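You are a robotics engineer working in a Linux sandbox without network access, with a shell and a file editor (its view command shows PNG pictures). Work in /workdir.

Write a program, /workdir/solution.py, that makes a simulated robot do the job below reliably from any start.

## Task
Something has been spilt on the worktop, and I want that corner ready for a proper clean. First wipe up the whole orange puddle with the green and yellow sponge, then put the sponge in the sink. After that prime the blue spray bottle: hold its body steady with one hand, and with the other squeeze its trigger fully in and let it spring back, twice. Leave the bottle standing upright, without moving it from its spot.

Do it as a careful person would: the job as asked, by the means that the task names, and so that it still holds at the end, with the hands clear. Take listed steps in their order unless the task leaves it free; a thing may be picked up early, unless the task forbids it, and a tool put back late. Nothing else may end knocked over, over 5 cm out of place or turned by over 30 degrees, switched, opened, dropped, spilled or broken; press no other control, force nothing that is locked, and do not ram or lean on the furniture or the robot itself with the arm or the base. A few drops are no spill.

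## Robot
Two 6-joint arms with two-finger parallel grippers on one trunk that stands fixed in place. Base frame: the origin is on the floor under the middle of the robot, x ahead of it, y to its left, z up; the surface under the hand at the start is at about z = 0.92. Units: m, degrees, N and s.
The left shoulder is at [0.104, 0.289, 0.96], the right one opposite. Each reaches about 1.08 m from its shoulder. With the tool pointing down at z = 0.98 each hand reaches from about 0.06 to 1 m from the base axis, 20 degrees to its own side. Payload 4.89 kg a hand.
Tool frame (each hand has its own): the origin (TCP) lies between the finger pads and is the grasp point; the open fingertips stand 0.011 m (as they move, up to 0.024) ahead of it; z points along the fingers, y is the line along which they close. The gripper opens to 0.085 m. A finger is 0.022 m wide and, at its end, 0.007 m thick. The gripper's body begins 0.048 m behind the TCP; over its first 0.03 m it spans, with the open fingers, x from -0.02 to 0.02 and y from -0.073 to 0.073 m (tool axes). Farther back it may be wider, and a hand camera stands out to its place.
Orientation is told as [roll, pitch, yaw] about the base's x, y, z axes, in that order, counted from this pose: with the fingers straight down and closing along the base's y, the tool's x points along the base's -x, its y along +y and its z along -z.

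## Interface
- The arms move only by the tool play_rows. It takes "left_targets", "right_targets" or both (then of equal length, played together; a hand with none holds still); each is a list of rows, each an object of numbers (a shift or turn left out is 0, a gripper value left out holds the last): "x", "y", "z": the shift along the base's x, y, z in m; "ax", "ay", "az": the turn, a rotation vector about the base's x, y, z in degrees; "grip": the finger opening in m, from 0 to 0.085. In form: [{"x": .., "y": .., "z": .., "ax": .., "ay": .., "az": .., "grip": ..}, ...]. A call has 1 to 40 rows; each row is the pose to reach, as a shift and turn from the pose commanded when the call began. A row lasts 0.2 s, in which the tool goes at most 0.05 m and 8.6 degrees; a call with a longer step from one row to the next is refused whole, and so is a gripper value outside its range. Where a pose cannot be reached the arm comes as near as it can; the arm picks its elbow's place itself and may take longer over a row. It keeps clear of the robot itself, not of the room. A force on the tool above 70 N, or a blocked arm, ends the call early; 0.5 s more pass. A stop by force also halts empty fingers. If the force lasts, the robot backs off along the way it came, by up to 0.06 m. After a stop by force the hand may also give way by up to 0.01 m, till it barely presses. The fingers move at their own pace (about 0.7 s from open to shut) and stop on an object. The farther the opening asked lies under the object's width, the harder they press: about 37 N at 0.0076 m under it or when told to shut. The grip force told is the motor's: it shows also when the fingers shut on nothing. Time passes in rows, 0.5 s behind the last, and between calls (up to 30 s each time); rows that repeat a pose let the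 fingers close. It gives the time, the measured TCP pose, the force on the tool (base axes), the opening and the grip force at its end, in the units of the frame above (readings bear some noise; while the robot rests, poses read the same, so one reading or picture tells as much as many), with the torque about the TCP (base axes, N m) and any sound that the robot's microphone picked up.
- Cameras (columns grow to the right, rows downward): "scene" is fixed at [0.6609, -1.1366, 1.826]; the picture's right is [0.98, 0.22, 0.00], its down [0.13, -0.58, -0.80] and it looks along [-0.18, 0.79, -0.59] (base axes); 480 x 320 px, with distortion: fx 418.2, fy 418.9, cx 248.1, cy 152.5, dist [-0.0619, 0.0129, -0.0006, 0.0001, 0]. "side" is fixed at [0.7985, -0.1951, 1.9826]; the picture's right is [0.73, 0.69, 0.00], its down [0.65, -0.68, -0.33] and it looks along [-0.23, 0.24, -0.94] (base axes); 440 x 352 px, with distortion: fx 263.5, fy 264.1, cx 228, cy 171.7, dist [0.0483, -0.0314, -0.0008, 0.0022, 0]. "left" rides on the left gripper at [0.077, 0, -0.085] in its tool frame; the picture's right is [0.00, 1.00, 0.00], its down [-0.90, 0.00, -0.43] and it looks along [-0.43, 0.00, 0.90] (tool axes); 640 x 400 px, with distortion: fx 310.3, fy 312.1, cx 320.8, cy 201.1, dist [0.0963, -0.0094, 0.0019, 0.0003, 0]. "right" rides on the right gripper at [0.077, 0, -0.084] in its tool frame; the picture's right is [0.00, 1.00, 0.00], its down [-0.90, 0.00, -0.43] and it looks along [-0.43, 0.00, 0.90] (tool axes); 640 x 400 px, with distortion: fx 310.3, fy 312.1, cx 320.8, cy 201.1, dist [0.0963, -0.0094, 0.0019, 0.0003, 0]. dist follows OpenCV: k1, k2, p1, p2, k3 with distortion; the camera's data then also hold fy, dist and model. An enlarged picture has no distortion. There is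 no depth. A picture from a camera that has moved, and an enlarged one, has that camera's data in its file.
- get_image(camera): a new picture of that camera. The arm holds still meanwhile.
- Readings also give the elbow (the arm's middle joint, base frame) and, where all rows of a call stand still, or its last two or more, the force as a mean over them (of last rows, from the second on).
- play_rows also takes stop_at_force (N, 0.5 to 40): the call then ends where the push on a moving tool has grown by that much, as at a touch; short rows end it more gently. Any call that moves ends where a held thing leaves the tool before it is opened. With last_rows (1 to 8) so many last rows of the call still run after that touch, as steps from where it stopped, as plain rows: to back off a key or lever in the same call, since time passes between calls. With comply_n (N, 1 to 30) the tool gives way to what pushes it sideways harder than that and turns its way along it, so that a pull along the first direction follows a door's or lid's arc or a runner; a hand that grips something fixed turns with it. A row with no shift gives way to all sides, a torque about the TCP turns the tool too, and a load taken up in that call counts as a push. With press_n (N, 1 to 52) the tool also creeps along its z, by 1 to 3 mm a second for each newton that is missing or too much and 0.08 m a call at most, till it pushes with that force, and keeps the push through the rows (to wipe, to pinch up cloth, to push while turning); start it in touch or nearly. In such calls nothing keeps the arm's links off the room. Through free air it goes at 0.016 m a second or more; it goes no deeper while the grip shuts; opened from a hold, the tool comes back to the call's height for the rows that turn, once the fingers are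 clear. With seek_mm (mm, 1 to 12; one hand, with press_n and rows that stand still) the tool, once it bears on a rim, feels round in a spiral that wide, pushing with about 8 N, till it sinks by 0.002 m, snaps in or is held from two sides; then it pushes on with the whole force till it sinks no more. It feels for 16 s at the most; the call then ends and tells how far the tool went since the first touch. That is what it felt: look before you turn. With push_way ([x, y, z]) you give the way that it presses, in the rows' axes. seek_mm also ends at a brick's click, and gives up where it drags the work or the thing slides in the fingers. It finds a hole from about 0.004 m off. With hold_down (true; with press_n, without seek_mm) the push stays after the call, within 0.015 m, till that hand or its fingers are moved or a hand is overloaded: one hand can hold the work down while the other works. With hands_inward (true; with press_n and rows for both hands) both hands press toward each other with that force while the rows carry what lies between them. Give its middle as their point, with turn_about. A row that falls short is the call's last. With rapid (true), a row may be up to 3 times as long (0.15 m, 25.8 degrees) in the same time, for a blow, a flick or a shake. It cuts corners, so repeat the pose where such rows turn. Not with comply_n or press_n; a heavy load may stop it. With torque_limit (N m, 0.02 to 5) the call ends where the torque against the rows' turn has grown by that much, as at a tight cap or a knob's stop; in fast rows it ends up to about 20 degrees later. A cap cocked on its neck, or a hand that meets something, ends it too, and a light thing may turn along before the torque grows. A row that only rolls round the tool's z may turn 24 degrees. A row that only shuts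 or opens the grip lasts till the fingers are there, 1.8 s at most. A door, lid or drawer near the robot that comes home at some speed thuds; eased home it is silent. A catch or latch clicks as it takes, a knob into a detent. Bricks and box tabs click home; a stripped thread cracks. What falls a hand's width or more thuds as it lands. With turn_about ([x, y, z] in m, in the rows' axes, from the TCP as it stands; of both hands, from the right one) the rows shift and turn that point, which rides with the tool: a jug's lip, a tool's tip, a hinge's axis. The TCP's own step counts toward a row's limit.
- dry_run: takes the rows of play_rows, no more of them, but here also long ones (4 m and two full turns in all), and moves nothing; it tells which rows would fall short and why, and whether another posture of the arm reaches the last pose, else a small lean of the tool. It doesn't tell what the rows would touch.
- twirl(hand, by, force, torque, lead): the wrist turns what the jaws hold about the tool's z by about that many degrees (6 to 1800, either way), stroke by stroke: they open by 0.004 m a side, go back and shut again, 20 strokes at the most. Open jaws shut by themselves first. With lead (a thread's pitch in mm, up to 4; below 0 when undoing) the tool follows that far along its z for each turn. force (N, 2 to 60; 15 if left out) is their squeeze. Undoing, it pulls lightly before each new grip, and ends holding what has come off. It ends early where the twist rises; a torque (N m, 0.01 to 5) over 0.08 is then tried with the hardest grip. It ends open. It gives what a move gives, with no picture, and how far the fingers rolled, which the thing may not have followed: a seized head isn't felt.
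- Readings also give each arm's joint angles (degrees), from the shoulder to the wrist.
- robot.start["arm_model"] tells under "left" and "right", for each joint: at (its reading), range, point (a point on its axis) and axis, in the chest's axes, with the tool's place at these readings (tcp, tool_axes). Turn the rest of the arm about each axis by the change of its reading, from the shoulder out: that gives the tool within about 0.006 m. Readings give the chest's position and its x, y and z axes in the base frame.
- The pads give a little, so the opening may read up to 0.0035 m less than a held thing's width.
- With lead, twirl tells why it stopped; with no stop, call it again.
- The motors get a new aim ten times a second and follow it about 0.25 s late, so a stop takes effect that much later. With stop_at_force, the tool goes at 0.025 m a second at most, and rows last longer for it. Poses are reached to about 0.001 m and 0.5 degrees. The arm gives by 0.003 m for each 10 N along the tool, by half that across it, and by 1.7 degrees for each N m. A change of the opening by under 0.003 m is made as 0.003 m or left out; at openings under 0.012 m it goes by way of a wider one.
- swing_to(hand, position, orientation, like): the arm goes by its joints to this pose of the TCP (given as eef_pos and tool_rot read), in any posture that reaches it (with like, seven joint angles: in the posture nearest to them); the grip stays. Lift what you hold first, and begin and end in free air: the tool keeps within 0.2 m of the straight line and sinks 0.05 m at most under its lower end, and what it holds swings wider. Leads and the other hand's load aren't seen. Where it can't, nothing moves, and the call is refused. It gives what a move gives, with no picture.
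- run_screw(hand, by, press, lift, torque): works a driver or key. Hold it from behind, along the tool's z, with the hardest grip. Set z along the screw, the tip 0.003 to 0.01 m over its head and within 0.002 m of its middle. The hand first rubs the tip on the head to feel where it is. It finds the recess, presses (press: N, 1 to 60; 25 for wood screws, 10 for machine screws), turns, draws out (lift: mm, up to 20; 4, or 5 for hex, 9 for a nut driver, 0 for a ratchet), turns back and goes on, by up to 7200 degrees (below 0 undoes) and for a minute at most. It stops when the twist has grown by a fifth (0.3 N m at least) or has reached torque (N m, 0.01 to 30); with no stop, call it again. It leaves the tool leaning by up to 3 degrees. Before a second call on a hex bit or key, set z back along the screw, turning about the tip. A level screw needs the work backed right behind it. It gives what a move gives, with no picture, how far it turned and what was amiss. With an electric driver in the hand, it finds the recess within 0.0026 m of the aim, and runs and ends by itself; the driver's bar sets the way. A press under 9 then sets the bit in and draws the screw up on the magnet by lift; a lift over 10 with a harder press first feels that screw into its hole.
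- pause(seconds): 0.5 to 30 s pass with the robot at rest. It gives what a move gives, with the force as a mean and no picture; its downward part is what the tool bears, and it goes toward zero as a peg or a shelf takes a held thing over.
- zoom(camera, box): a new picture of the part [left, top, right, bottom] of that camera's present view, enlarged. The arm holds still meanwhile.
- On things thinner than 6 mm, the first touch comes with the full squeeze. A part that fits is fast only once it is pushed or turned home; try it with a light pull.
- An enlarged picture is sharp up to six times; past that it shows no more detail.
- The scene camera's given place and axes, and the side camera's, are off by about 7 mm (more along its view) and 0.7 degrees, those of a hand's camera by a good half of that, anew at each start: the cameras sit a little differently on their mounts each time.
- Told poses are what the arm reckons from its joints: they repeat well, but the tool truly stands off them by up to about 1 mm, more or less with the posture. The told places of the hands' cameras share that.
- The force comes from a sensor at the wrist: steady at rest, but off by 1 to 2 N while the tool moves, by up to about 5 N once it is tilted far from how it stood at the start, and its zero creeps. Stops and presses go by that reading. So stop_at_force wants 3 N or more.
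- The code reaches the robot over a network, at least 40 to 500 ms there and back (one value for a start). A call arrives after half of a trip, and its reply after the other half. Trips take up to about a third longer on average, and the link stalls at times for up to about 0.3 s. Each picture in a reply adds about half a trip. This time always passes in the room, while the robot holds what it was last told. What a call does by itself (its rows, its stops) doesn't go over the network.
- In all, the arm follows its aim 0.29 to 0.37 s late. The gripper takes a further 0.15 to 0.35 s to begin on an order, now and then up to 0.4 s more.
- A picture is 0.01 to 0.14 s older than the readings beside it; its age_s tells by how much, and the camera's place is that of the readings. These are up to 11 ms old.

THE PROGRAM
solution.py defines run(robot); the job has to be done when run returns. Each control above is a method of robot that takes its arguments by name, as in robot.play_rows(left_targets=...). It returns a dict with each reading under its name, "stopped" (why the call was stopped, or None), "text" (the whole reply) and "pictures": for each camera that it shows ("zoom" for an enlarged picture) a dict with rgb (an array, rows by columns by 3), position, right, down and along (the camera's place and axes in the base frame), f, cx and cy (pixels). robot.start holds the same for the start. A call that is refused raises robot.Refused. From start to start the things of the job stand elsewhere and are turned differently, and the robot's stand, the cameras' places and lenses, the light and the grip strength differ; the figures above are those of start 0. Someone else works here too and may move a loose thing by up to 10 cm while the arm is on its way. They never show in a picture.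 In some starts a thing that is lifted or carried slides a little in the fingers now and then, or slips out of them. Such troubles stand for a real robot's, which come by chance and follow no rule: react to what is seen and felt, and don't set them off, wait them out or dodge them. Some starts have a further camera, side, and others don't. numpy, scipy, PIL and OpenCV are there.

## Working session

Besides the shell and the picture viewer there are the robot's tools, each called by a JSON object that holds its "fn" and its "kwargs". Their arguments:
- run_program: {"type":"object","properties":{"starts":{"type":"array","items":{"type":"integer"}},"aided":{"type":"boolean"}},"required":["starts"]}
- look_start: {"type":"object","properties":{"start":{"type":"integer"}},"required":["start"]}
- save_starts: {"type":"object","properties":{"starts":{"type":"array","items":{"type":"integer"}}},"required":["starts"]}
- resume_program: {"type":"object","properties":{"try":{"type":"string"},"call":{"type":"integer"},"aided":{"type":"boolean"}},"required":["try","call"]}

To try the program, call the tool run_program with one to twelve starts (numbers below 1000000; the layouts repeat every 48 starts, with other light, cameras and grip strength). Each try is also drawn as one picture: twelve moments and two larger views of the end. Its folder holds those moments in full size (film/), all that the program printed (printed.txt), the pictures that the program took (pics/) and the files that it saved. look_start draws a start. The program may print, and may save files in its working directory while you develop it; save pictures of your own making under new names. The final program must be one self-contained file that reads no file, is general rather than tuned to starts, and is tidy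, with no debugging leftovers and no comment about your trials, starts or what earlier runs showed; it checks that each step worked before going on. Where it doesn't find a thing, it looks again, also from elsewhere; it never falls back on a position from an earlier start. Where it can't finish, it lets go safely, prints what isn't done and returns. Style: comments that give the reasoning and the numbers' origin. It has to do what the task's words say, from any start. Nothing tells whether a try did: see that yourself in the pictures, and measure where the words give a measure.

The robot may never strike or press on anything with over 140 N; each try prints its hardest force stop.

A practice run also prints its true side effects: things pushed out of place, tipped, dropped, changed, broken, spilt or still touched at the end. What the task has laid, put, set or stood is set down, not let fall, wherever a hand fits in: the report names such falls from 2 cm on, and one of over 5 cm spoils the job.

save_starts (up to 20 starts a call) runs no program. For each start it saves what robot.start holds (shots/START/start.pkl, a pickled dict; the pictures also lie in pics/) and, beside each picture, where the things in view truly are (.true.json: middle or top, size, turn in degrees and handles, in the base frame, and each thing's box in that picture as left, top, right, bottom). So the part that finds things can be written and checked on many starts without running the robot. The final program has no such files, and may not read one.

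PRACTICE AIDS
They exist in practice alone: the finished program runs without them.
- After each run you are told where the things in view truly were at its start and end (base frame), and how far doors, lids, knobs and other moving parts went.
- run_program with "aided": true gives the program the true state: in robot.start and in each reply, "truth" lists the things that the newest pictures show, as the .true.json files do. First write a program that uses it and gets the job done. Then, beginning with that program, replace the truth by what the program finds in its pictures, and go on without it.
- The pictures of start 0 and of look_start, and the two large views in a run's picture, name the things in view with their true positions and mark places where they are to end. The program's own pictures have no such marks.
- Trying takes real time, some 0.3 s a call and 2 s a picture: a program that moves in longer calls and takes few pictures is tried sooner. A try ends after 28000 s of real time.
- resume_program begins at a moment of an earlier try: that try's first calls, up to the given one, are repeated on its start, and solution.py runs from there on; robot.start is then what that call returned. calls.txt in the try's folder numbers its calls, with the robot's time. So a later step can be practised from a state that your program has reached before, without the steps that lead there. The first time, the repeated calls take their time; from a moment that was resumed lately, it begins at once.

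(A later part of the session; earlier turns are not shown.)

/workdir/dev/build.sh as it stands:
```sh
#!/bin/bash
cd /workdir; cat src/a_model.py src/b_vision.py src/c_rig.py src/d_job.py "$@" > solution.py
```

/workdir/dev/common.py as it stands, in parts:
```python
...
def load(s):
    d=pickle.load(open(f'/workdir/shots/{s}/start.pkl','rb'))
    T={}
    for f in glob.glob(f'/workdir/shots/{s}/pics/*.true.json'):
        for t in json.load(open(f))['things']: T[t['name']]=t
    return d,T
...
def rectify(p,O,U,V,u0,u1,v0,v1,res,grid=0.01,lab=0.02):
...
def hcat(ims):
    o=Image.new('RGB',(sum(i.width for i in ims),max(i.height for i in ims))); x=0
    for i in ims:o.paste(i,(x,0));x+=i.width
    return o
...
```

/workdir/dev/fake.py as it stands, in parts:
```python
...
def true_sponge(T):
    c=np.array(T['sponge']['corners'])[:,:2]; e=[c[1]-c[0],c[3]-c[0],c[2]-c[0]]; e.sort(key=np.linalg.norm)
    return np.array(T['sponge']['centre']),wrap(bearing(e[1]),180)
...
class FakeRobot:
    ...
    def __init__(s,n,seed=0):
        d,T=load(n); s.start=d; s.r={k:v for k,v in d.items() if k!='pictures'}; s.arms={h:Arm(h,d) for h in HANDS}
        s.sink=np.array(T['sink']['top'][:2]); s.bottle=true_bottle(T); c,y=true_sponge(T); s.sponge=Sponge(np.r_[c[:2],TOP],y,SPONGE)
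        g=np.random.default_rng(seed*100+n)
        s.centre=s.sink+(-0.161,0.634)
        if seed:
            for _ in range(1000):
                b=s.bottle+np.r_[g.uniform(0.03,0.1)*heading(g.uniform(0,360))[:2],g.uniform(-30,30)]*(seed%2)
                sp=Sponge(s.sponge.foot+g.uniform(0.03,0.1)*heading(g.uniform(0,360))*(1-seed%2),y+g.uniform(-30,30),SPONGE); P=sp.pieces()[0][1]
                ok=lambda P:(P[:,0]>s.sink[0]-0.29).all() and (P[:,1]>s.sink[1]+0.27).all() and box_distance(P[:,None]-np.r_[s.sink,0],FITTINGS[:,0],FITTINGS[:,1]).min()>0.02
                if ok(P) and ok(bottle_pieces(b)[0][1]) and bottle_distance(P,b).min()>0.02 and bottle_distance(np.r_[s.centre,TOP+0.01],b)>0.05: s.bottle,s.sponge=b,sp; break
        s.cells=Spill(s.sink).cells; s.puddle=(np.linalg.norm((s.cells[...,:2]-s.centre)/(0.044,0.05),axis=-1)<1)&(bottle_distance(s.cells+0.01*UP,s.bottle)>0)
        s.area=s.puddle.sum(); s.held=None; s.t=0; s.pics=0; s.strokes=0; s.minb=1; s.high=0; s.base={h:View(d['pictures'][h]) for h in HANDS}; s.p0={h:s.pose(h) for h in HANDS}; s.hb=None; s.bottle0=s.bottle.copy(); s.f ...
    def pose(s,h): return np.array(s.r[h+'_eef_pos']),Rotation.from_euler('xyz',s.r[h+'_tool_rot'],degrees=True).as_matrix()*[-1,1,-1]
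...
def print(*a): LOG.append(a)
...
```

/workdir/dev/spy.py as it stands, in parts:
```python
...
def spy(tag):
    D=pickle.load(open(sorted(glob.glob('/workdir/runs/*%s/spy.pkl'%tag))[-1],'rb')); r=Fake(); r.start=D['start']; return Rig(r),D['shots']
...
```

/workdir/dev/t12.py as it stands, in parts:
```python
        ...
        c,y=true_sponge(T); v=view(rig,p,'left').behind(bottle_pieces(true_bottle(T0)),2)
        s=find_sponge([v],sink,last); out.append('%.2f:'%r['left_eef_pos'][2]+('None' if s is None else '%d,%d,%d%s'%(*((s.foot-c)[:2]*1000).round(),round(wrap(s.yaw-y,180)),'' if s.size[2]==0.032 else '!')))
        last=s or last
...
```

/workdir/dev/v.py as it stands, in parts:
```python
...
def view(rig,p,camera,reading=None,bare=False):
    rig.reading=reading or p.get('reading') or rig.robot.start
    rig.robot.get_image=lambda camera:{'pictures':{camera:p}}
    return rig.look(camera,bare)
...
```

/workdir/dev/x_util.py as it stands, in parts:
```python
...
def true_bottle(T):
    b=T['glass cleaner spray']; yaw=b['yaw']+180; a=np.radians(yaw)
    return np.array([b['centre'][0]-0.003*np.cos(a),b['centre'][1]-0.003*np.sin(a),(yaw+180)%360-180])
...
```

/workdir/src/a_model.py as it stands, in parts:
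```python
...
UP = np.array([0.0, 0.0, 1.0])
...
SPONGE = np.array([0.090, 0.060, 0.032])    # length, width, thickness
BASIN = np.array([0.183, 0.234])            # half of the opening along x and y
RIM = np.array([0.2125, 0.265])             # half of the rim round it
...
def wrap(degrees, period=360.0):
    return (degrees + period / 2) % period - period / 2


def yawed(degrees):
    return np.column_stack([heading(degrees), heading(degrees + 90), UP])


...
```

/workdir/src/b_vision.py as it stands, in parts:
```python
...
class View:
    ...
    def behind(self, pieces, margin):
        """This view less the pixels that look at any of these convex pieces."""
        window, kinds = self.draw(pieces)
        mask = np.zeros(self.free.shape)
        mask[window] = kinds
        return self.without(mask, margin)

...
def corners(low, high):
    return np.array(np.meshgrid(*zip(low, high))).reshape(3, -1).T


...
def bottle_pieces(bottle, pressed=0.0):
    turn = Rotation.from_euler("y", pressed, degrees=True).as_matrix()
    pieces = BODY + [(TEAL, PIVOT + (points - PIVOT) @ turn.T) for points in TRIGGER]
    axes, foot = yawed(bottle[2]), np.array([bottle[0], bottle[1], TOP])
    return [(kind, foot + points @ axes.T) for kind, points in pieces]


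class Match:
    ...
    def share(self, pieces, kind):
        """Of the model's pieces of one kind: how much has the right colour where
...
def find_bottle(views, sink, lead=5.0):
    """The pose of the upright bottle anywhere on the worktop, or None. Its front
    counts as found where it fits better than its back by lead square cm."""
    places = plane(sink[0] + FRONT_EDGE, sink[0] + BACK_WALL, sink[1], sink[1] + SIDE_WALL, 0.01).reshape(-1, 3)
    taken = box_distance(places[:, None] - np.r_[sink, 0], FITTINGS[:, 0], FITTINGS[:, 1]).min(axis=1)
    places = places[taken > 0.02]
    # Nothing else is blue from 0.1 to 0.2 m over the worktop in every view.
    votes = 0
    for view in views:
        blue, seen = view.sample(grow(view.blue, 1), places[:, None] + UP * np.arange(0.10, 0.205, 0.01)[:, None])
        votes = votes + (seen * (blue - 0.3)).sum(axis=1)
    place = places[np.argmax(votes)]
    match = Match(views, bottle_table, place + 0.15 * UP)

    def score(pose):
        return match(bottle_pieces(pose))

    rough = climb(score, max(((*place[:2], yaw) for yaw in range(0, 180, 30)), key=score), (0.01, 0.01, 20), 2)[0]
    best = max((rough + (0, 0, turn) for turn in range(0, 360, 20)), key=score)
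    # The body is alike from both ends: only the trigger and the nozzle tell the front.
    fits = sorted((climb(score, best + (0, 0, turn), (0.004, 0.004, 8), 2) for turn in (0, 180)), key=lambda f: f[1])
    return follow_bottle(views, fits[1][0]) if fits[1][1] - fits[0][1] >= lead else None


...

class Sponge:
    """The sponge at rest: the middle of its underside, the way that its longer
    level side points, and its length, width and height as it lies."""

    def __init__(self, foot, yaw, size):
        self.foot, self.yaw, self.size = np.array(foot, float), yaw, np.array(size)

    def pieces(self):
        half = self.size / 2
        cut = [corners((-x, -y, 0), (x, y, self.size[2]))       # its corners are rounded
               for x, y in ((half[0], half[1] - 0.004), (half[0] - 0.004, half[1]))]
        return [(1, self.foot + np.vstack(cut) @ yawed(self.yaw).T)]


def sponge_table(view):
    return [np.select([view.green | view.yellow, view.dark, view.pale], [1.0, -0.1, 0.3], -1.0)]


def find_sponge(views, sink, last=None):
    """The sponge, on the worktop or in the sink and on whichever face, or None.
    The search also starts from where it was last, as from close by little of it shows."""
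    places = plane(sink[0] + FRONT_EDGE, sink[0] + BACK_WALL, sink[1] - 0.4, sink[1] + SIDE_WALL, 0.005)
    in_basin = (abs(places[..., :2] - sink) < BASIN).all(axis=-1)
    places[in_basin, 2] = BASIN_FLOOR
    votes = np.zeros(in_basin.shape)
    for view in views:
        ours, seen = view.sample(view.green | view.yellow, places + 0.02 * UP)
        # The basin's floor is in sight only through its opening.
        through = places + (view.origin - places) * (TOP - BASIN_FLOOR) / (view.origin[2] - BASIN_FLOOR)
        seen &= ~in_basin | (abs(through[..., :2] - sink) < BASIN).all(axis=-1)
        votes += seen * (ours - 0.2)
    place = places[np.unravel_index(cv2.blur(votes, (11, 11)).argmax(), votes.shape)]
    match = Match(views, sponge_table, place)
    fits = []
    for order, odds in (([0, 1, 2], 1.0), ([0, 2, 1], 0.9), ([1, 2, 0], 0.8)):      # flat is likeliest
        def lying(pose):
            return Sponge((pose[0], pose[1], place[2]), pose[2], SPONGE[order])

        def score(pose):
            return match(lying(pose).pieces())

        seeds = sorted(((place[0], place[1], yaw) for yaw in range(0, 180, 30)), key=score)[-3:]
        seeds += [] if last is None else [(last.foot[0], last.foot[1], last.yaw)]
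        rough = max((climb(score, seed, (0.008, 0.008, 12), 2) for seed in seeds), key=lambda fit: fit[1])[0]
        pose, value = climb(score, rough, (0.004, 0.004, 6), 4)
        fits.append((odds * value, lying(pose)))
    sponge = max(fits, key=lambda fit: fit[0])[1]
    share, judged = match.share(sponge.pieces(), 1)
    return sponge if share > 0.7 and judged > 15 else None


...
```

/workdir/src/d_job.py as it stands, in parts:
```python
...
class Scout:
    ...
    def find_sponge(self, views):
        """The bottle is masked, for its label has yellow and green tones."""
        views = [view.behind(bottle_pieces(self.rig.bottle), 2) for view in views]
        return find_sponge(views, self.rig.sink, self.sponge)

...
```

{"fn": "run_program", "kwargs": {"starts": [2,31,36,34], "aided": true}}

```text
start 2: the program ran to its end; ended at 245 s after 121 calls; force stops 0; side effects: none; picture: runs/015_start2/film.png
truly, at the start (base frame, m): sponge middle [0.459, 0.225, 0.936]; sink top [0.664, -0.153, 0.736], turned -90.0 degrees; glass cleaner spray middle [0.688, 0.534, 1.055], turned -4.0 degrees; glass cleaner spray trigger middle [0.651, 0.537, 1.145], turned to -0.0 degrees (shut 0.0, open 20.0)
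truly, at the end (base frame, m): sponge middle [0.661, -0.07, 0.752]; sink top [0.664, -0.153, 0.736], turned -90.0 degrees; glass cleaner spray middle [0.687, 0.534, 1.055], turned -10.0 degrees; glass cleaner spray trigger middle [0.651, 0.541, 1.145], turned to -0.0 degrees (shut 0.0, open 20.0); tap spout middle [0.891, -0.196, 1.143], turned to 0.0 degrees (shut 0.0, open -70.0)
truly, parts that move: glass cleaner spray trigger turns from 0 (shut) to 20 (open) degrees: -0 at the start, -0 to 20 on the way, -0 at the end; tap spout turns from 0 (shut) to -70 (open) degrees: 0 at the start, 0 to 0 on the way, 0 at the end; cotton bud box lid turns from 0 (shut) to 110 (open) degrees: -0 at the start, -0 to -0 on the way, -0 at the end; deodorant can button slides from 0 (shut) to 3 (open) mm: -0 at the start, -0 to -0 on the way, -0 at the end; tap lever turns from 0 (shut) to 28 (open) degrees: -0 at the start, -0 to -0 on the way, -0 at the end; hand soap bottle pump slides from 0 (shut) to 13 (open) mm: -0 at the start, -0 to -0 on the way, -0 at the end; air freshener can button slides from 0 (shut) to 3 (open) mm: -0 at the start, -0 to -0 on the way, -0 at the end
All done.

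start 31: the program ran to its end; ended at 229 s after 121 calls; force stops 0; side effects: none; picture: runs/015_start31/film.png
truly, at the start (base frame, m): sponge middle [0.439, 0.273, 0.936]; sink top [0.664, -0.203, 0.736], turned -90.0 degrees; glass cleaner spray middle [0.735, 0.462, 1.055], turned 19.0 degrees; glass cleaner spray trigger middle [0.7, 0.45, 1.145], turned to -0.0 degrees (shut 0.0, open 20.0); china duck middle [0.87, 0.111, 0.985], turned -50.0 degrees; nail brush middle [0.877, 0.101, 0.966], turned -50.0 degrees
truly, at the end (base frame, m): sponge middle [0.66, -0.083, 0.752]; sink top [0.664, -0.203, 0.736], turned -90.0 degrees; glass cleaner spray middle [0.735, 0.461, 1.055], turned 13.0 degrees; glass cleaner spray trigger middle [0.699, 0.453, 1.145], turned to -0.0 degrees (shut 0.0, open 20.0); tap spout middle [0.891, -0.246, 1.143], turned to 0.0 degrees (shut 0.0, open -70.0)
truly, parts that move: glass cleaner spray trigger turns from 0 (shut) to 20 (open) degrees: -0 at the start, -0 to 20 on the way, -0 at the end; tap spout turns from 0 (shut) to -70 (open) degrees: 0 at the start, 0 to 0 on the way, 0 at the end; corner cupboard door turns from 0 (shut) to 88 (open) degrees: 0 at the start, 0 to 0 on the way, 0 at the end; tap lever turns from 0 (shut) to 28 (open) degrees: -0 at the start, -0 to -0 on the way, -0 at the end; hand soap bottle pump slides from 0 (shut) to 13 (open) mm: -0 at the start, -0 to -0 on the way, -0 at the end; sink cupboard door turns from 0 (shut) to 100 (open) degrees: 0 at the start, 0 to 0 on the way, 0 at the end; deodorant can button slides from 0 (shut) to 3 (open) mm: -0 at the start, -0 to -0 on the way, -0 at the end; cotton bud box lid turns from 0 (shut) to 110 (open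) degrees: -0 at the start, -0 to -0 on the way, -0 at the end
All done.

start 36: the program ran to its end; ended at 420 s after 306 calls; force stops 0; side effects: sponge was laid on the spill, not wiped over it; picture: runs/015_start36/film.png
truly, at the start (base frame, m): sponge middle [0.5, 0.11, 0.936]; sink top [0.614, -0.203, 0.736], turned -90.0 degrees; glass cleaner spray middle [0.422, 0.278, 1.055], turned 169.0 degrees; glass cleaner spray trigger middle [0.458, 0.271, 1.145], turned to -0.0 degrees (shut 0.0, open 20.0); tap spout middle [0.841, -0.246, 1.143], turned to 0.0 degrees (shut 0.0, open -70.0); tap lever middle [0.841, -0.179, 1.011], turned to -0.0 degrees (shut 0.0, open 28.0); sink plug middle [0.494, -0.183, 0.75], turned -90.0 degrees
truly, at the end (base frame, m): sponge middle [0.5, 0.11, 0.936]; sink top [0.614, -0.203, 0.736], turned -90.0 degrees; glass cleaner spray middle [0.422, 0.278, 1.055], turned 169.0 degrees; glass cleaner spray trigger middle [0.458, 0.271, 1.145], turned to -0.0 degrees (shut 0.0, open 20.0); china duck middle [0.82, 0.111, 0.985], turned -50.0 degrees; nail brush middle [0.827, 0.102, 0.966], turned -50.0 degrees; hand soap bottle pump middle [0.902, 0.173, 1.084], slid to -0.0 (shut 0.0, open 0.013); soap bar middle [0.873, -0.021, 0.937], turned -26.0 degrees; hand soap bottle middle [0.898, 0.178, 0.991], turned 40.0 degrees; tap spout middle [0.841, -0.246, 1.143], turned to 0.0 degrees (shut 0.0, open -70.0); soap saucer middle [0.876, -0.022, 0.929], turned -90.0 degrees; sink plug middle [0.494, -0.183, 0.75], turned -90.0 degrees; tap lever middle [0.841, -0.179, 1.011], turned to -0.0 degrees (shut 0.0, open 28.0)
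truly, parts that move: glass cleaner spray trigger turns from 0 (shut) to 20 (open) degrees: -0 at the start, -0 to -0 on the way, -0 at the end; tap spout turns from 0 (shut) to -70 (open) degrees: 0 at the start, 0 to 0 on the way, 0 at the end; tap lever turns from 0 (shut) to 28 (open) degrees: -0 at the start, -0 to -0 on the way, -0 at the end; hand soap bottle pump slides from 0 (shut) to 13 (open) mm: -0 at the start, -0 to -0 on the way, -0 at the end
Looking again: the hand did not get round the sponge.
Looking again: the hand did not get round the sponge.
Looking again: the hand did not get round the sponge.
Looking again: the hand did not get round the sponge.
Looking again: the hand did not get round the sponge.
Looking again: the hand did not get round the sponge.
Looking again: the hand did not get round the sponge.
Looking again: the hand did not get round the sponge.
Stopping: too much went wrong in a row.
Not done: wipe up the whole puddle; put the sponge in the sink; prime the bottle and leave it on its spot.

start 34: the program ran to its end; ended at 219 s after 92 calls; force stops 0; side effects: none; picture: runs/015_start34/film.png
truly, at the start (base frame, m): sponge middle [0.395, 0.322, 0.936]; sink top [0.564, -0.202, 0.736], turned -90.0 degrees; glass cleaner spray middle [0.539, 0.496, 1.055], turned 17.0 degrees; glass cleaner spray trigger middle [0.504, 0.485, 1.145], turned to -0.0 degrees (shut 0.0, open 20.0); tap spout middle [0.791, -0.246, 1.143], turned to 0.0 degrees (shut 0.0, open -70.0); tap lever middle [0.791, -0.179, 1.011], turned to -0.0 degrees (shut 0.0, open 28.0); deodorant can button middle [0.794, 0.672, 1.134], slid to -0.0 (shut 0.0, open 0.003); tall beaker middle [0.794, -0.55, 0.985], turned -88.0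 degrees; small tile brush middle [0.727, -0.584, 0.943], turned -80.0 degrees; cotton bud box lid middle [0.718, 0.738, 0.981], turned to -0.0 degrees (shut 0.0, open 110.0); deodorant can middle [0.794, 0.672, 1.025], turned -40.0 degrees
truly, at the end (base frame, m): sponge middle [0.564, -0.083, 0.752]; sink top [0.564, -0.202, 0.736], turned -90.0 degrees; glass cleaner spray middle [0.54, 0.499, 1.055], turned 19.0 degrees; glass cleaner spray trigger middle [0.505, 0.487, 1.145], turned to -0.0 degrees (shut 0.0, open 20.0); tap spout middle [0.791, -0.246, 1.143], turned to 0.0 degrees (shut 0.0, open -70.0)
truly, parts that move: glass cleaner spray trigger turns from 0 (shut) to 20 (open) degrees: -0 at the start, -0 to 20 on the way, -0 at the end; tap spout turns from 0 (shut) to -70 (open) degrees: 0 at the start, 0 to 0 on the way, 0 at the end; tap lever turns from 0 (shut) to 28 (open) degrees: -0 at the start, -0 to -0 on the way, -0 at the end; deodorant can button slides from 0 (shut) to 3 (open) mm: -0 at the start, -0 to -0 on the way, -0 at the end; cotton bud box lid turns from 0 (shut) to 110 (open) degrees: -0 at the start, -0 to -0 on the way, -0 at the end; corner cupboard door turns from 0 (shut) to 88 (open) degrees: 0 at the start, 0 to 0 on the way, 0 at the end; hand soap bottle pump slides from 0 (shut) to 13 (open) mm: -0 at the start, -0 to -0 on the way, -0 at the end; sink cupboard door turns from 0 (shut) to 100 (open) degrees: 0 at the start, 0 to 0 on the way, 0 at the end
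All done.
```

```bash
cd /workdir && sed -n 1,75p runs/015_start36/log.txt | cut -c1-210
```

```text
        TRUE sponge ([0.5, 0.11, 0.936], 89, 0.952)
        TRUE glass cleaner spray ([0.419, 0.279, 1.055], -11.0, 0)
        TRUE glass cleaner spray trigger -0.0
        mounting_error [-0.0045, -0.005, 0.003]
        mounting_error [-0.0038, -0.0005, 0.0025]
   3.3 line<find_sink<run left [0.4256, 0.3656, 1.3404] [0.0, -0.1, 0.0] F [-0.3, -0.4, 2.3] gap 0.0853 0.0 
   5.6 line<find_sink<run right [0.5126, -0.2814, 1.3394] [0.0, 0.0, 0.0] F [-0.6, 0.5, -0.4] gap 0.0853 0.2 
   7.5 travel<find_sink<run right [0.4903, -0.2, 1.3707] [0.1, 8.0, 0.0] F [-0.1, 0.2, -0.9] gap 0.0853 0.0 
    pic 0 right look<find_sink<run
        find_sink [0.612, -0.206]
  13.6 travel<survey<work right [0.4716, -0.3059, 1.3203] [0.1, -45.9, 79.7] F [0.3, -1.0, 0.7] gap 0.0853 0.1 
  16.5 travel<survey<work left [0.4615, 0.1542, 1.3591] [0.0, 8.0, 0.1] F [-0.2, 0.3, 0.8] gap 0.0853 0.1 
    pic 1 left look<survey<work
  20.6 travel<survey<work left [0.4626, 0.4539, 1.3609] [0.2, 7.7, 0.1] F [-0.4, -0.2, 0.8] gap 0.0853 0.1 
    pic 2 left look<survey<work
    pic 3 right look<survey<work
        follow_bottle [0.422, 0.278, -12.0]
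        find_bottle [0.422, 0.278, -12.0]
        follow_bottle [0.4215, 0.275, -10.0]
        find_sponge ([0.505, 0.1095, 0.92], -90, [0.09, 0.06, 0.032])
        spill mm2 7036 site 14740 unseen 0
  27.7 travel<come_down_on_sponge<take left [0.5047, 0.0975, 1.0606] [0.1, -27.8, 89.6] F [-0.6, 0.2, 3.0] gap 0.0853 0.0 
    pic 4 right look<watch_bottle<come_down_on_sponge
        follow_bottle [0.4225, 0.2755, -4.0]
    pic 5 left look<come_down_on_sponge<take
        find_sponge ([0.502, 0.112, 0.92], 89, [0.09, 0.06, 0.032])
  30.6 line<come_down_on_sponge<take left [0.5018, 0.1002, 0.991] [-0.1, -27.6, 89.3] F [-0.9, 0.5, 2.8] gap 0.0853 0.0 
    pic 6 right look<watch_bottle<come_down_on_sponge
        follow_bottle [0.4215, 0.273, -28.0]
    pic 7 left look<come_down_on_sponge<take
        find_sponge ([0.5015, 0.099, 0.92], 88, [0.09, 0.06, 0.032])
  33.6 line<come_down_on_sponge<take left [0.5019, 0.1, 1.061] [-0.1, -28.3, 89.3] F [-1.5, 0.4, 2.0] gap 0.0853 0.0 
  35.4 travel<come_down_on_sponge<take left [0.5009, 0.0868, 1.0612] [0.3, -27.9, 87.6] F [-0.6, 0.5, 3.2] gap 0.0853 0.1 
    pic 8 right look<watch_bottle<come_down_on_sponge
        follow_bottle [0.4225, 0.2755, -4.0]
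    pic 9 left look<come_down_on_sponge<take
        find_sponge ([0.501, 0.112, 0.92], 88, [0.09, 0.06, 0.032])
  38.3 line<come_down_on_sponge<take left [0.5005, 0.1, 0.9909] [-0.4, -28.0, 88.5] F [-0.2, 0.8, 2.0] gap 0.0853 0.0 
    pic 10 right look<watch_bottle<come_down_on_sponge
        follow_bottle [0.4215, 0.2735, -27.0]
    pic 11 left look<come_down_on_sponge<take
        find_sponge ([0.5015, 0.0985, 0.92], 88, [0.09, 0.06, 0.032])
  41.2 line<come_down_on_sponge<take left [0.5008, 0.0999, 1.0611] [0.0, -28.3, 88.8] F [-1.9, 1.1, 1.8] gap 0.0853 0.0 
  43.0 travel<come_down_on_sponge<take left [0.501, 0.0862, 1.0614] [0.3, -28.0, 87.6] F [-0.1, 1.2, 2.7] gap 0.0853 0.0 
    pic 12 right look<watch_bottle<come_down_on_sponge
        follow_bottle [0.4225, 0.276, 4.0]
    pic 13 left look<come_down_on_sponge<take
        find_sponge ([0.5015, 0.112, 0.92], 88, [0.09, 0.06, 0.032])
  45.9 line<come_down_on_sponge<take left [0.5012, 0.101, 0.9906] [0.0, -27.7, 88.3] F [-0.5, 0.2, 1.6] gap 0.0853 0.1 
    pic 14 right look<watch_bottle<come_down_on_sponge
        follow_bottle [0.422, 0.2745, -25.0]
    pic 15 left look<come_down_on_sponge<take
        find_sponge ([0.5015, 0.0995, 0.92], 88, [0.09, 0.06, 0.032])
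  48.9 line<come_down_on_sponge<take left [0.5012, 0.0993, 1.0611] [-0.1, -28.2, 88.6] F [-0.5, -0.1, 2.2] gap 0.0853 0.0 
  50.7 travel<come_down_on_sponge<take left [0.501, 0.0874, 1.0612] [-0.1, -28.2, 88.6] F [-1.5, 0.9, 2.2] gap 0.0853 0.0 
    pic 16 right look<watch_bottle<come_down_on_sponge
        follow_bottle [0.4225, 0.275, -1.0]
    pic 17 left look<come_down_on_sponge<take
        find_sponge ([0.5015, 0.1115, 0.92], 88, [0.09, 0.06, 0.032])
  53.6 line<come_down_on_sponge<take left [0.5018, 0.1001, 0.9905] [0.3, -27.8, 88.5] F [-0.3, 0.0, 2.0] gap 0.0853 0.2 
    pic 18 right look<watch_bottle<come_down_on_sponge
        follow_bottle [0.422, 0.2745, -24.0]
    pic 19 left look<come_down_on_sponge<take
        find_sponge ([0.5015, 0.099, 0.92], 88, [0.09, 0.06, 0.032])
  56.6 line<come_down_on_sponge<take left [0.5007, 0.0994, 1.061] [-0.1, -27.9, 88.6] F [-0.7, 1.1, 1.5] gap 0.0853 0.1 
  58.3 rest<recover<persist left [0.5007, 0.0993, 1.0609] [-0.1, -27.9, 88.6] F [-0.5, 0.9, 1.5] gap 0.0853 0.2 
  58.3 rest<recover<persist right [0.4724, -0.3065, 1.3204] [0.1, -45.9, 79.7] F [-0.3, -1.0, 0.1] gap 0.0853 0.1 
  60.2 grip<release<recover left [0.5007, 0.0993, 1.0609] [-0.1, -27.9, 88.6] F [-0.7, 1.1, 1.6] gap 0.0853 0.1 
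    pic 20 right look<survey<work
    pic 21 scene look<survey<work
    pic 22 side look<survey<work
        follow_bottle [0.4225, 0.279, 335.0]
        find_bottle [0.4225, 0.279, 335.0]
  66.9 travel<survey<work left [0.4622, 0.1538, 1.3599] [-0.1, 8.1, -0.2] F [-0.5, 0.2, 0.6] gap 0.0853 0.0 
    pic 23 left look<survey<work
```

View /workdir/runs/015_start36/film.png

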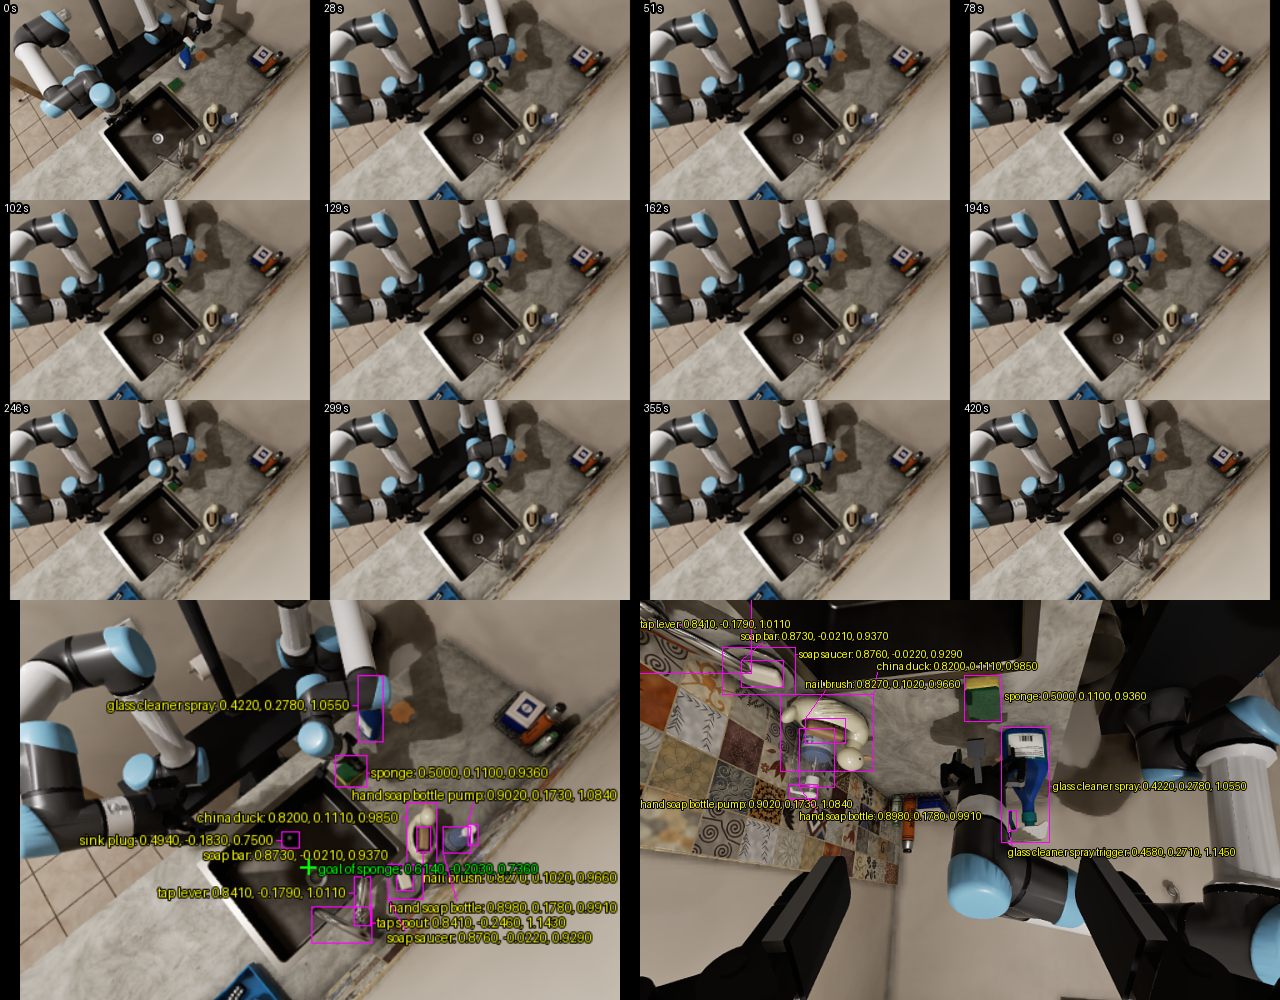

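```bash
cd /workdir/dev && cat spy.py v.py && python3 spy.py 015_start36 5 5p 7 7p
```

```text
from v import *
import sys
def spy(tag):
    D=pickle.load(open(sorted(glob.glob('/workdir/runs/*%s/spy.pkl'%tag))[-1],'rb')); r=Fake(); r.start=D['start']; return Rig(r),D['shots']
if __name__=='__main__':
    rig,S=spy(sys.argv[1]); ims=[]
    for a in sys.argv[2:]:
        i=int(a.rstrip('p')); p=S[i]
        im=paint(view(rig,p,p['camera']),p['rgb']) if a.endswith('p') else Image.fromarray(p['rgb'])
        im=im.resize((640,400)); ImageDraw.Draw(im).text((4,4),a+' '+p['camera'],fill='yellow'); ims.append(im)
    vcat([hcat(ims[i:i+3]) for i in range(0,len(ims),3)]).save('/workdir/dev/a.png')
from common import *
import time
for f in ('a_model','b_vision','c_rig'): exec(open('/workdir/src/%s.py'%f).read())
class Fake: pass
def rig_for(s):
    d,T=load(s); r=Fake(); r.start=d; return Rig(r),d,T
def view(rig,p,camera,reading=None,bare=False):
    rig.reading=reading or p.get('reading') or rig.robot.start
    rig.robot.get_image=lambda camera:{'pictures':{camera:p}}
    return rig.look(camera,bare)
def cam(n): return {'l':'left','r':'right'}.get(n[0],n)
def runs(tag='008'):
    for f in sorted(glob.glob('/workdir/runs/%s*/shots.pkl'%tag)):
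        s=int(f.split('start')[1].split('/')[0]); yield s,pickle.load(open(f,'rb'))
def true_sponge(T):
    c=np.array(T['sponge']['corners'])[:,:2]; e=[c[1]-c[0],c[3]-c[0],c[2]-c[0]]; e.sort(key=np.linalg.norm)
    return np.array(T['sponge']['centre']),wrap(bearing(e[1]),180)
def paint(v,rgb,pieces=None):
    o=(rgb*0.6).astype(np.uint8)
    for m,c in ((v.blue,(0,0,255)),(v.teal,(0,255,255)),(v.green,(0,255,0)),(v.yellow,(255,255,0))): o[m]=c
    o[~v.free]=o[~v.free]//2+np.array((60,0,0),np.uint8)
    if pieces:
        w,k=v.draw(pieces); e=cv2.morphologyEx(k,cv2.MORPH_GRADIENT,np.ones((2,2)))>0; o[w][e]=(255,80,80)
    return Image.fromarray(o)
```

View /workdir/dev/a.png

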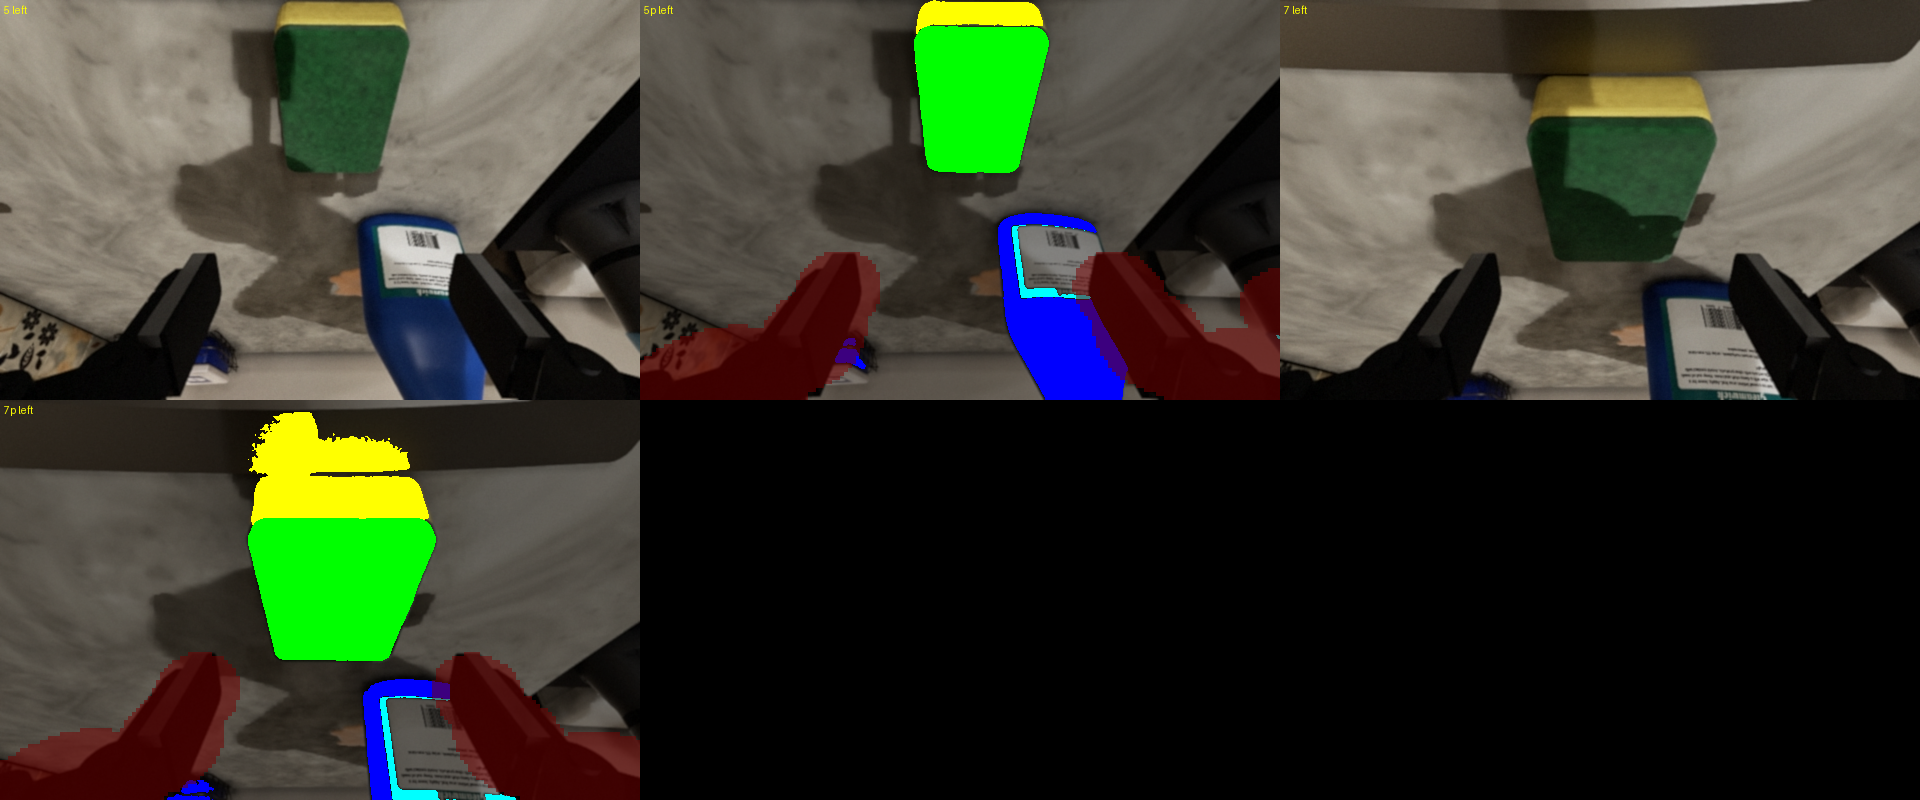

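```bash
cd /workdir/dev && cat > t22.py <<'EOF'
from spy import *
rig,S=spy('015_start36'); p=dict(S[7]); v=view(rig,p,'left'); p['position']=v.origin
a=rectify(p,(0.5,0.065,0.92),(1,0,0),(0,0,1),-0.05,0.05,-0.015,0.05,0.0002,0.005,0.01)
p=dict(S[3]); v=view(rig,p,'right'); p['position']=v.origin
b=rectify(p,(0.5,0.065,0.92),(1,0,0),(0,0,1),-0.05,0.05,-0.015,0.05,0.0002,0.005,0.01)
hcat([a,b]).save('a.png')
EOF
python3 t22.py; ls ../runs | tr '\n' ' '
```

```text
004_start0 005_start1 006_start1 007_start1 008_start13 008_start14 008_start15 008_start2 008_start23 008_start27 008_start31 008_start36 008_start4 008_start44 008_start7 008_start8 009_start0 009_start14 010_start0 011_start0 012_start0 012_start1 012_start14 012_start3 012_start4 012_start5 012_start6 012_start7 013_start57 013_start58 013_start59 013_start60 013_start61 013_start63 013_start64 013_start65 013_start66 013_start67 013_start68 013_start69 014_start65 014_start69 014_start70 014_start71 014_start72 014_start73 014_start74 014_start75 014_start76 014_start77 014_start78 014_start80 015_start2 015_start31 015_start34 015_start36 
```

View /workdir/dev/a.png

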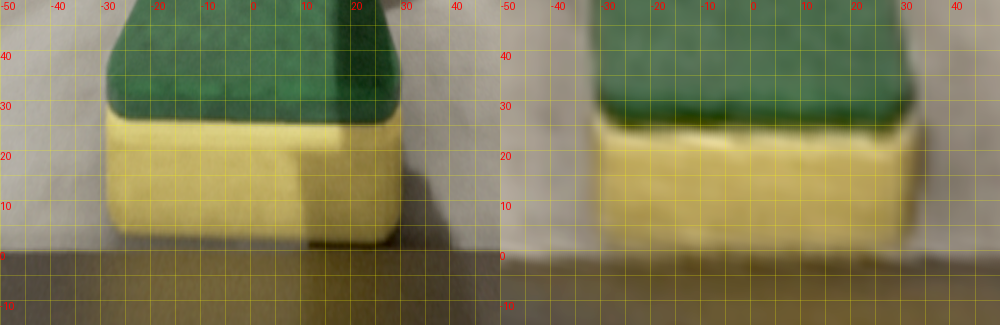

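```bash
cd /workdir && cp src/b_vision.py /tmp/b_old.py && python3 - <<'EOF'
p='src/b_vision.py'; s=open(p).read()
a=s.index('class Sponge:'); b=s.index('def find_sponge')
s=s[:a]+'''class Sponge:
    """The sponge at rest: the middle of its underside, the way that its longer level
    side points, its length, width and height as it lies, and where its scourer faces."""
    GREEN, YELLOW = 1, 2
    # The ways that it can lie, with their odds: flat is likeliest.
    LYING = [(SPONGE[order], sign * np.array(scourer), odds) for sign in (1, -1) for order, scourer, odds in (
        ([0, 1, 2], (0, 0, 1), 1.0), ([0, 2, 1], (0, 1, 0), 0.9), ([1, 2, 0], (0, 1, 0), 0.8))]

    def __init__(self, foot, yaw, size, scourer):
        self.foot, self.yaw, self.size, self.scourer = np.array(foot, float), yaw, size, scourer

    def pieces(self):
        """The two layers are told apart because the sink's steel mirrors the
        yellow, which would draw a mere outline toward it."""
        half = self.size / 2
        points = np.vstack([corners(cut - half, half - cut) for cut in np.eye(3)[:2] * 0.004])  # rounded corners
        past = (points @ self.scourer - (SPONGE[2] / 2 - SCOURER))[:, None] * 1.0
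        middle, axes = self.foot + half[2] * UP, yawed(self.yaw)
        return [(kind, middle + (points - beyond * self.scourer) @ axes.T)
                for kind, beyond in ((self.GREEN, np.minimum(past, 0)), (self.YELLOW, np.maximum(past, 0)))]


def sponge_table(view):
    return [np.select([view.green, view.yellow, view.dark, view.pale], [1.0, -0.5, -0.1, 0.3], -1.0),
            np.select([view.yellow, view.green, view.dark], [1.0, -0.5, -0.1], -1.0)]


'''.replace('[:, None] * 1.0','[:, None]')+s[b:]
s=s.replace('''    for order, odds in (([0, 1, 2], 1.0), ([0, 2, 1], 0.9), ([1, 2, 0], 0.8)):      # flat is likeliest
        def lying(pose):
            return Sponge((pose[0], pose[1], place[2]), pose[2], SPONGE[order])
''','''    for size, scourer, odds in Sponge.LYING:
        def lying(pose):
            return Sponge((pose[0], pose[1], place[2]), pose[2], size, scourer)
''')
s=s.replace('''    share, judged = match.share(sponge.pieces(), 1)
    return sponge if share > 0.7 and judged > 15 else None''','''    shares, judged = np.transpose([match.share(sponge.pieces(), kind) for kind in (Sponge.GREEN, Sponge.YELLOW)])
    return sponge if shares @ judged > 0.7 * judged.sum() and judged.sum() > 15 else None''')
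open(p,'w').write(s)
p='src/a_model.py'; s=open(p).read()
s=s.replace('''BASIN = np''','''SCOURER = 0.007                             # the green layer's part of that thickness
BASIN = np''',1)
open(p,'w').write(s)
p='dev/fake.py'; s=open(p).read()
s=s.replace("LOG=[]\n","LOG=[]\nSponge.__init__.__defaults__=(UP,)\n").replace("P=sp.pieces()[0][1]","P=sp.pieces()[1][1]")
open(p,'w').write(s)
EOF
cat dev/t17.py; cat dev/t16.py
```

```text
from spy import *
import sys,re
for f in sorted(glob.glob('/workdir/runs/%s*/spy.pkl'%sys.argv[1])):
    tag=f.split('/')[-2]; rig,S=spy(tag); d,T0=load(int(tag.split('start')[1])%48); sink=np.array(T0['sink']['top'][:2]); c=sink+(-0.161,0.634); b=true_bottle(T0)
    L=open(f.replace('spy.pkl','log.txt')).read(); ins=[int(i) for i in re.findall(r'pic (\d+) left look<inspect',L)]
    M=Spill(sink)
    for p in [p for p in S if p['camera']=='left'][:2]: M.take_in(view(rig,p,'left'),b)
    raw=M.orange.sum(); M.tidy(); out=[4*raw,4*M.orange.sum()]
    for i in ins:
        M.forget(); M.take_in(view(rig,S[i],'left'),b); M.tidy(); out.append(4*M.orange.sum())
    print(tag[-7:],*out,end=' | ')
from spy import *
import sys
for f in sorted(glob.glob('/workdir/runs/01[234]*/spy.pkl')):
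    tag=f.split('/')[-2]; rig,S=spy(tag); d,T0=load(int(tag.split('start')[1])%48); sink=np.array(T0['sink']['top'][:2]); c=sink+(-0.161,0.634); b=true_bottle(T0)
    M=Spill(sink); r=np.linalg.norm(M.cells[...,:2]-c,axis=-1); res={k:[1,-1] for k in (0,0.08,0.12)}
    for p in [p for p in S if p['camera']=='left'][:2]:
        v=view(rig,p,'left'); boxes = [(1, corners(*box) + np.r_[sink, 0]) for box in FITTINGS[4:-1]]
        v = v.behind(boxes + bottle_pieces(b), 1).without(v.blue | v.teal, 1); v = v.without(cv2.medianBlur((v.green | v.yellow).astype(np.uint8), 5), 4)
        red,seen=v.sample(cv2.blur(v.red,(3,3)),M.cells); li,_=v.sample(cv2.blur(v.light,(3,3)),M.cells)
        for k in res:
            x=red+k*li; x=x-np.median(x[seen]); i=seen&(r<0.035); o=seen&(r>0.065)
            if i.sum()>50: res[k][0]=min(res[k][0],np.percentile(x[i],1))
            res[k][1]=max(res[k][1],np.percentile(x[o],99.9))
    print(tag[-7:],*['%.2f/%.2f'%tuple(x) for x in res.values()],end=' | ')
```

```bash
cd /workdir/dev && cat > t23.py <<'EOF'
# sponge fit on stored pictures against the truth
from spy import *
import sys,re
for f in sorted(sum((glob.glob('/workdir/runs/%s*/spy.pkl'%a) for a in sys.argv[1:]),[])):
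    tag=f.split('/')[-2]; rig,S=spy(tag); d,T0=load(int(tag.split('start')[1])%48); sink=np.array(T0['sink']['top'][:2]); b=true_bottle(T0); c,y=true_sponge(T0)
    L=open(f.replace('spy.pkl','log.txt')).read(); idx=[int(i) for i in re.findall(r'pic (\d+) left look<come_down',L)][:3]; st=[int(i) for i in re.findall(r'pic (\d+) left look<stow',L)][:1]
    V=lambda i:view(rig,S[i],S[i]['camera']).behind(bottle_pieces(b),2)
    last=None; out=[]; t=time.time()
    for ids in [[1,2,3]]+[[i] for i in idx]:
        s=find_sponge([V(i) for i in ids],sink,last); last=s or last
        out.append('None' if s is None else '%d,%d,%d%s'%(*((s.foot-c)@yawed(y))[:2]*1000,wrap(s.yaw-y,180),'' if s.scourer[2]==1 else '!%s'%s.scourer))
    for i in st:
        s=find_sponge([V(i)],sink,last); out.append('sink:'+('None' if s is None else 'ok' if s.foot[2]<0.8 and s.scourer[2]==1 else str((s.foot,s.scourer))))
    print(tag[-7:],*out,'%.0fs'%(time.time()-t),flush=True)
EOF
export OMP_NUM_THREADS=1; (python3 t23.py 012 013 > f0a.txt 2>&1 & python3 t23.py 014 015 > f0b.txt 2>&1; wait); cat f0a.txt f0b.txt
```

```text
_start0 0,0,0 0,0,0 0,0,0 0,-1,0 sink:ok 3s
_start1 4,-3,1 0,0,0 0,0,0 0,0,0 sink:ok 3s
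start14 -1,4,0 -1,0,0 -2,0,0 -2,0,0 sink:ok 3s
_start3 -3,-1,0 0,0,1 0,0,0 0,-1,0 sink:ok 3s
_start4 -4,2,1 0,2,0 0,1,0 0,1,0 sink:ok 3s
_start5 0,-1,0 0,-1,1 0,-1,0 0,0,0 sink:ok 3s
_start6 1,2,1 1,1,0 0,1,0 0,0,0 sink:ok 3s
_start7 0,-2,0 0,0,0 0,-1,0 0,0,0 sink:ok 3s
start57 0,7,2 2,1,0 2,0,0 1,0,0 sink:ok 3s
start58 2,-1,0 1,1,0 0,0,0 0,0,0 sink:ok 3s
start59 1,0,-1 0,0,0 1,1,0 0,0,0 sink:ok 2s
start60 5,0,-2 -1,2,0 -1,1,0 -1,1,0 sink:ok 3s
start61 1,0,-1 0,1,-1 0,0,-1 0,0,0 sink:ok 3s
start63 0,-2,0 0,0,0 0,0,0 0,0,0 sink:ok 3s
start64 -1,1,0 0,1,0 0,0,0 1,1,0 sink:ok 3s
start65 0,-1,-1 0,2,0 0,0,0 0,0,0 2s
start66 1,2,0 0,0,0 0,0,0 0,1,0 sink:ok 3s
start67 5,0,-1 1,1,-1 0,1,0 0,1,0 sink:ok 3s
start68 -1,1,0 1,-1,0 1,0,0 0,0,0 sink:ok 3s
start69 0,0,0 1,0,1 0,0,1 0,0,1 3s
start65 0,-2,0 0,2,0 0,1,0 0,0,0 sink:ok 3s
start69 0,0,0 1,0,0 0,0,0 0,0,2 sink:ok 3s
start70 6,2,0 2,0,0 1,0,0 0,0,0 sink:ok 3s
start71 5,-1,0 -1,0,0 -1,0,0 0,0,0 sink:ok 3s
start72 3,4,0 -1,2,0 -1,2,0 0,1,0 sink:ok 3s
start73 1,0,0 0,1,0 -1,0,0 -1,-1,0 sink:ok 3s
start74 2,1,0 0,2,0 0,2,0 0,1,0 sink:ok 3s
start75 -4,0,0 0,0,1 0,0,0 0,0,1 sink:ok 3s
start76 0,0,1 0,1,0 0,0,0 0,0,0 sink:ok 3s
start77 3,0,0 1,0,0 1,0,0 0,0,0 sink:ok 3s
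start78 1,-2,1 1,-1,1 1,0,0 1,0,0 sink:ok 2s
start80 4,-1,0 0,0,0 0,0,0 1,0,0 sink:ok 2s
_start2 0,0,0 0,0,0 0,0,0 0,0,0 sink:ok 3s
start31 0,0,0 0,1,0 0,1,0 0,1,0 sink:ok 3s
start34 -2,-2,0 0,-1,0 0,0,0 0,0,0 sink:ok 3s
start36 0,-5,-1 2,-1,1 1,-1,0 2,0,0 2s
```

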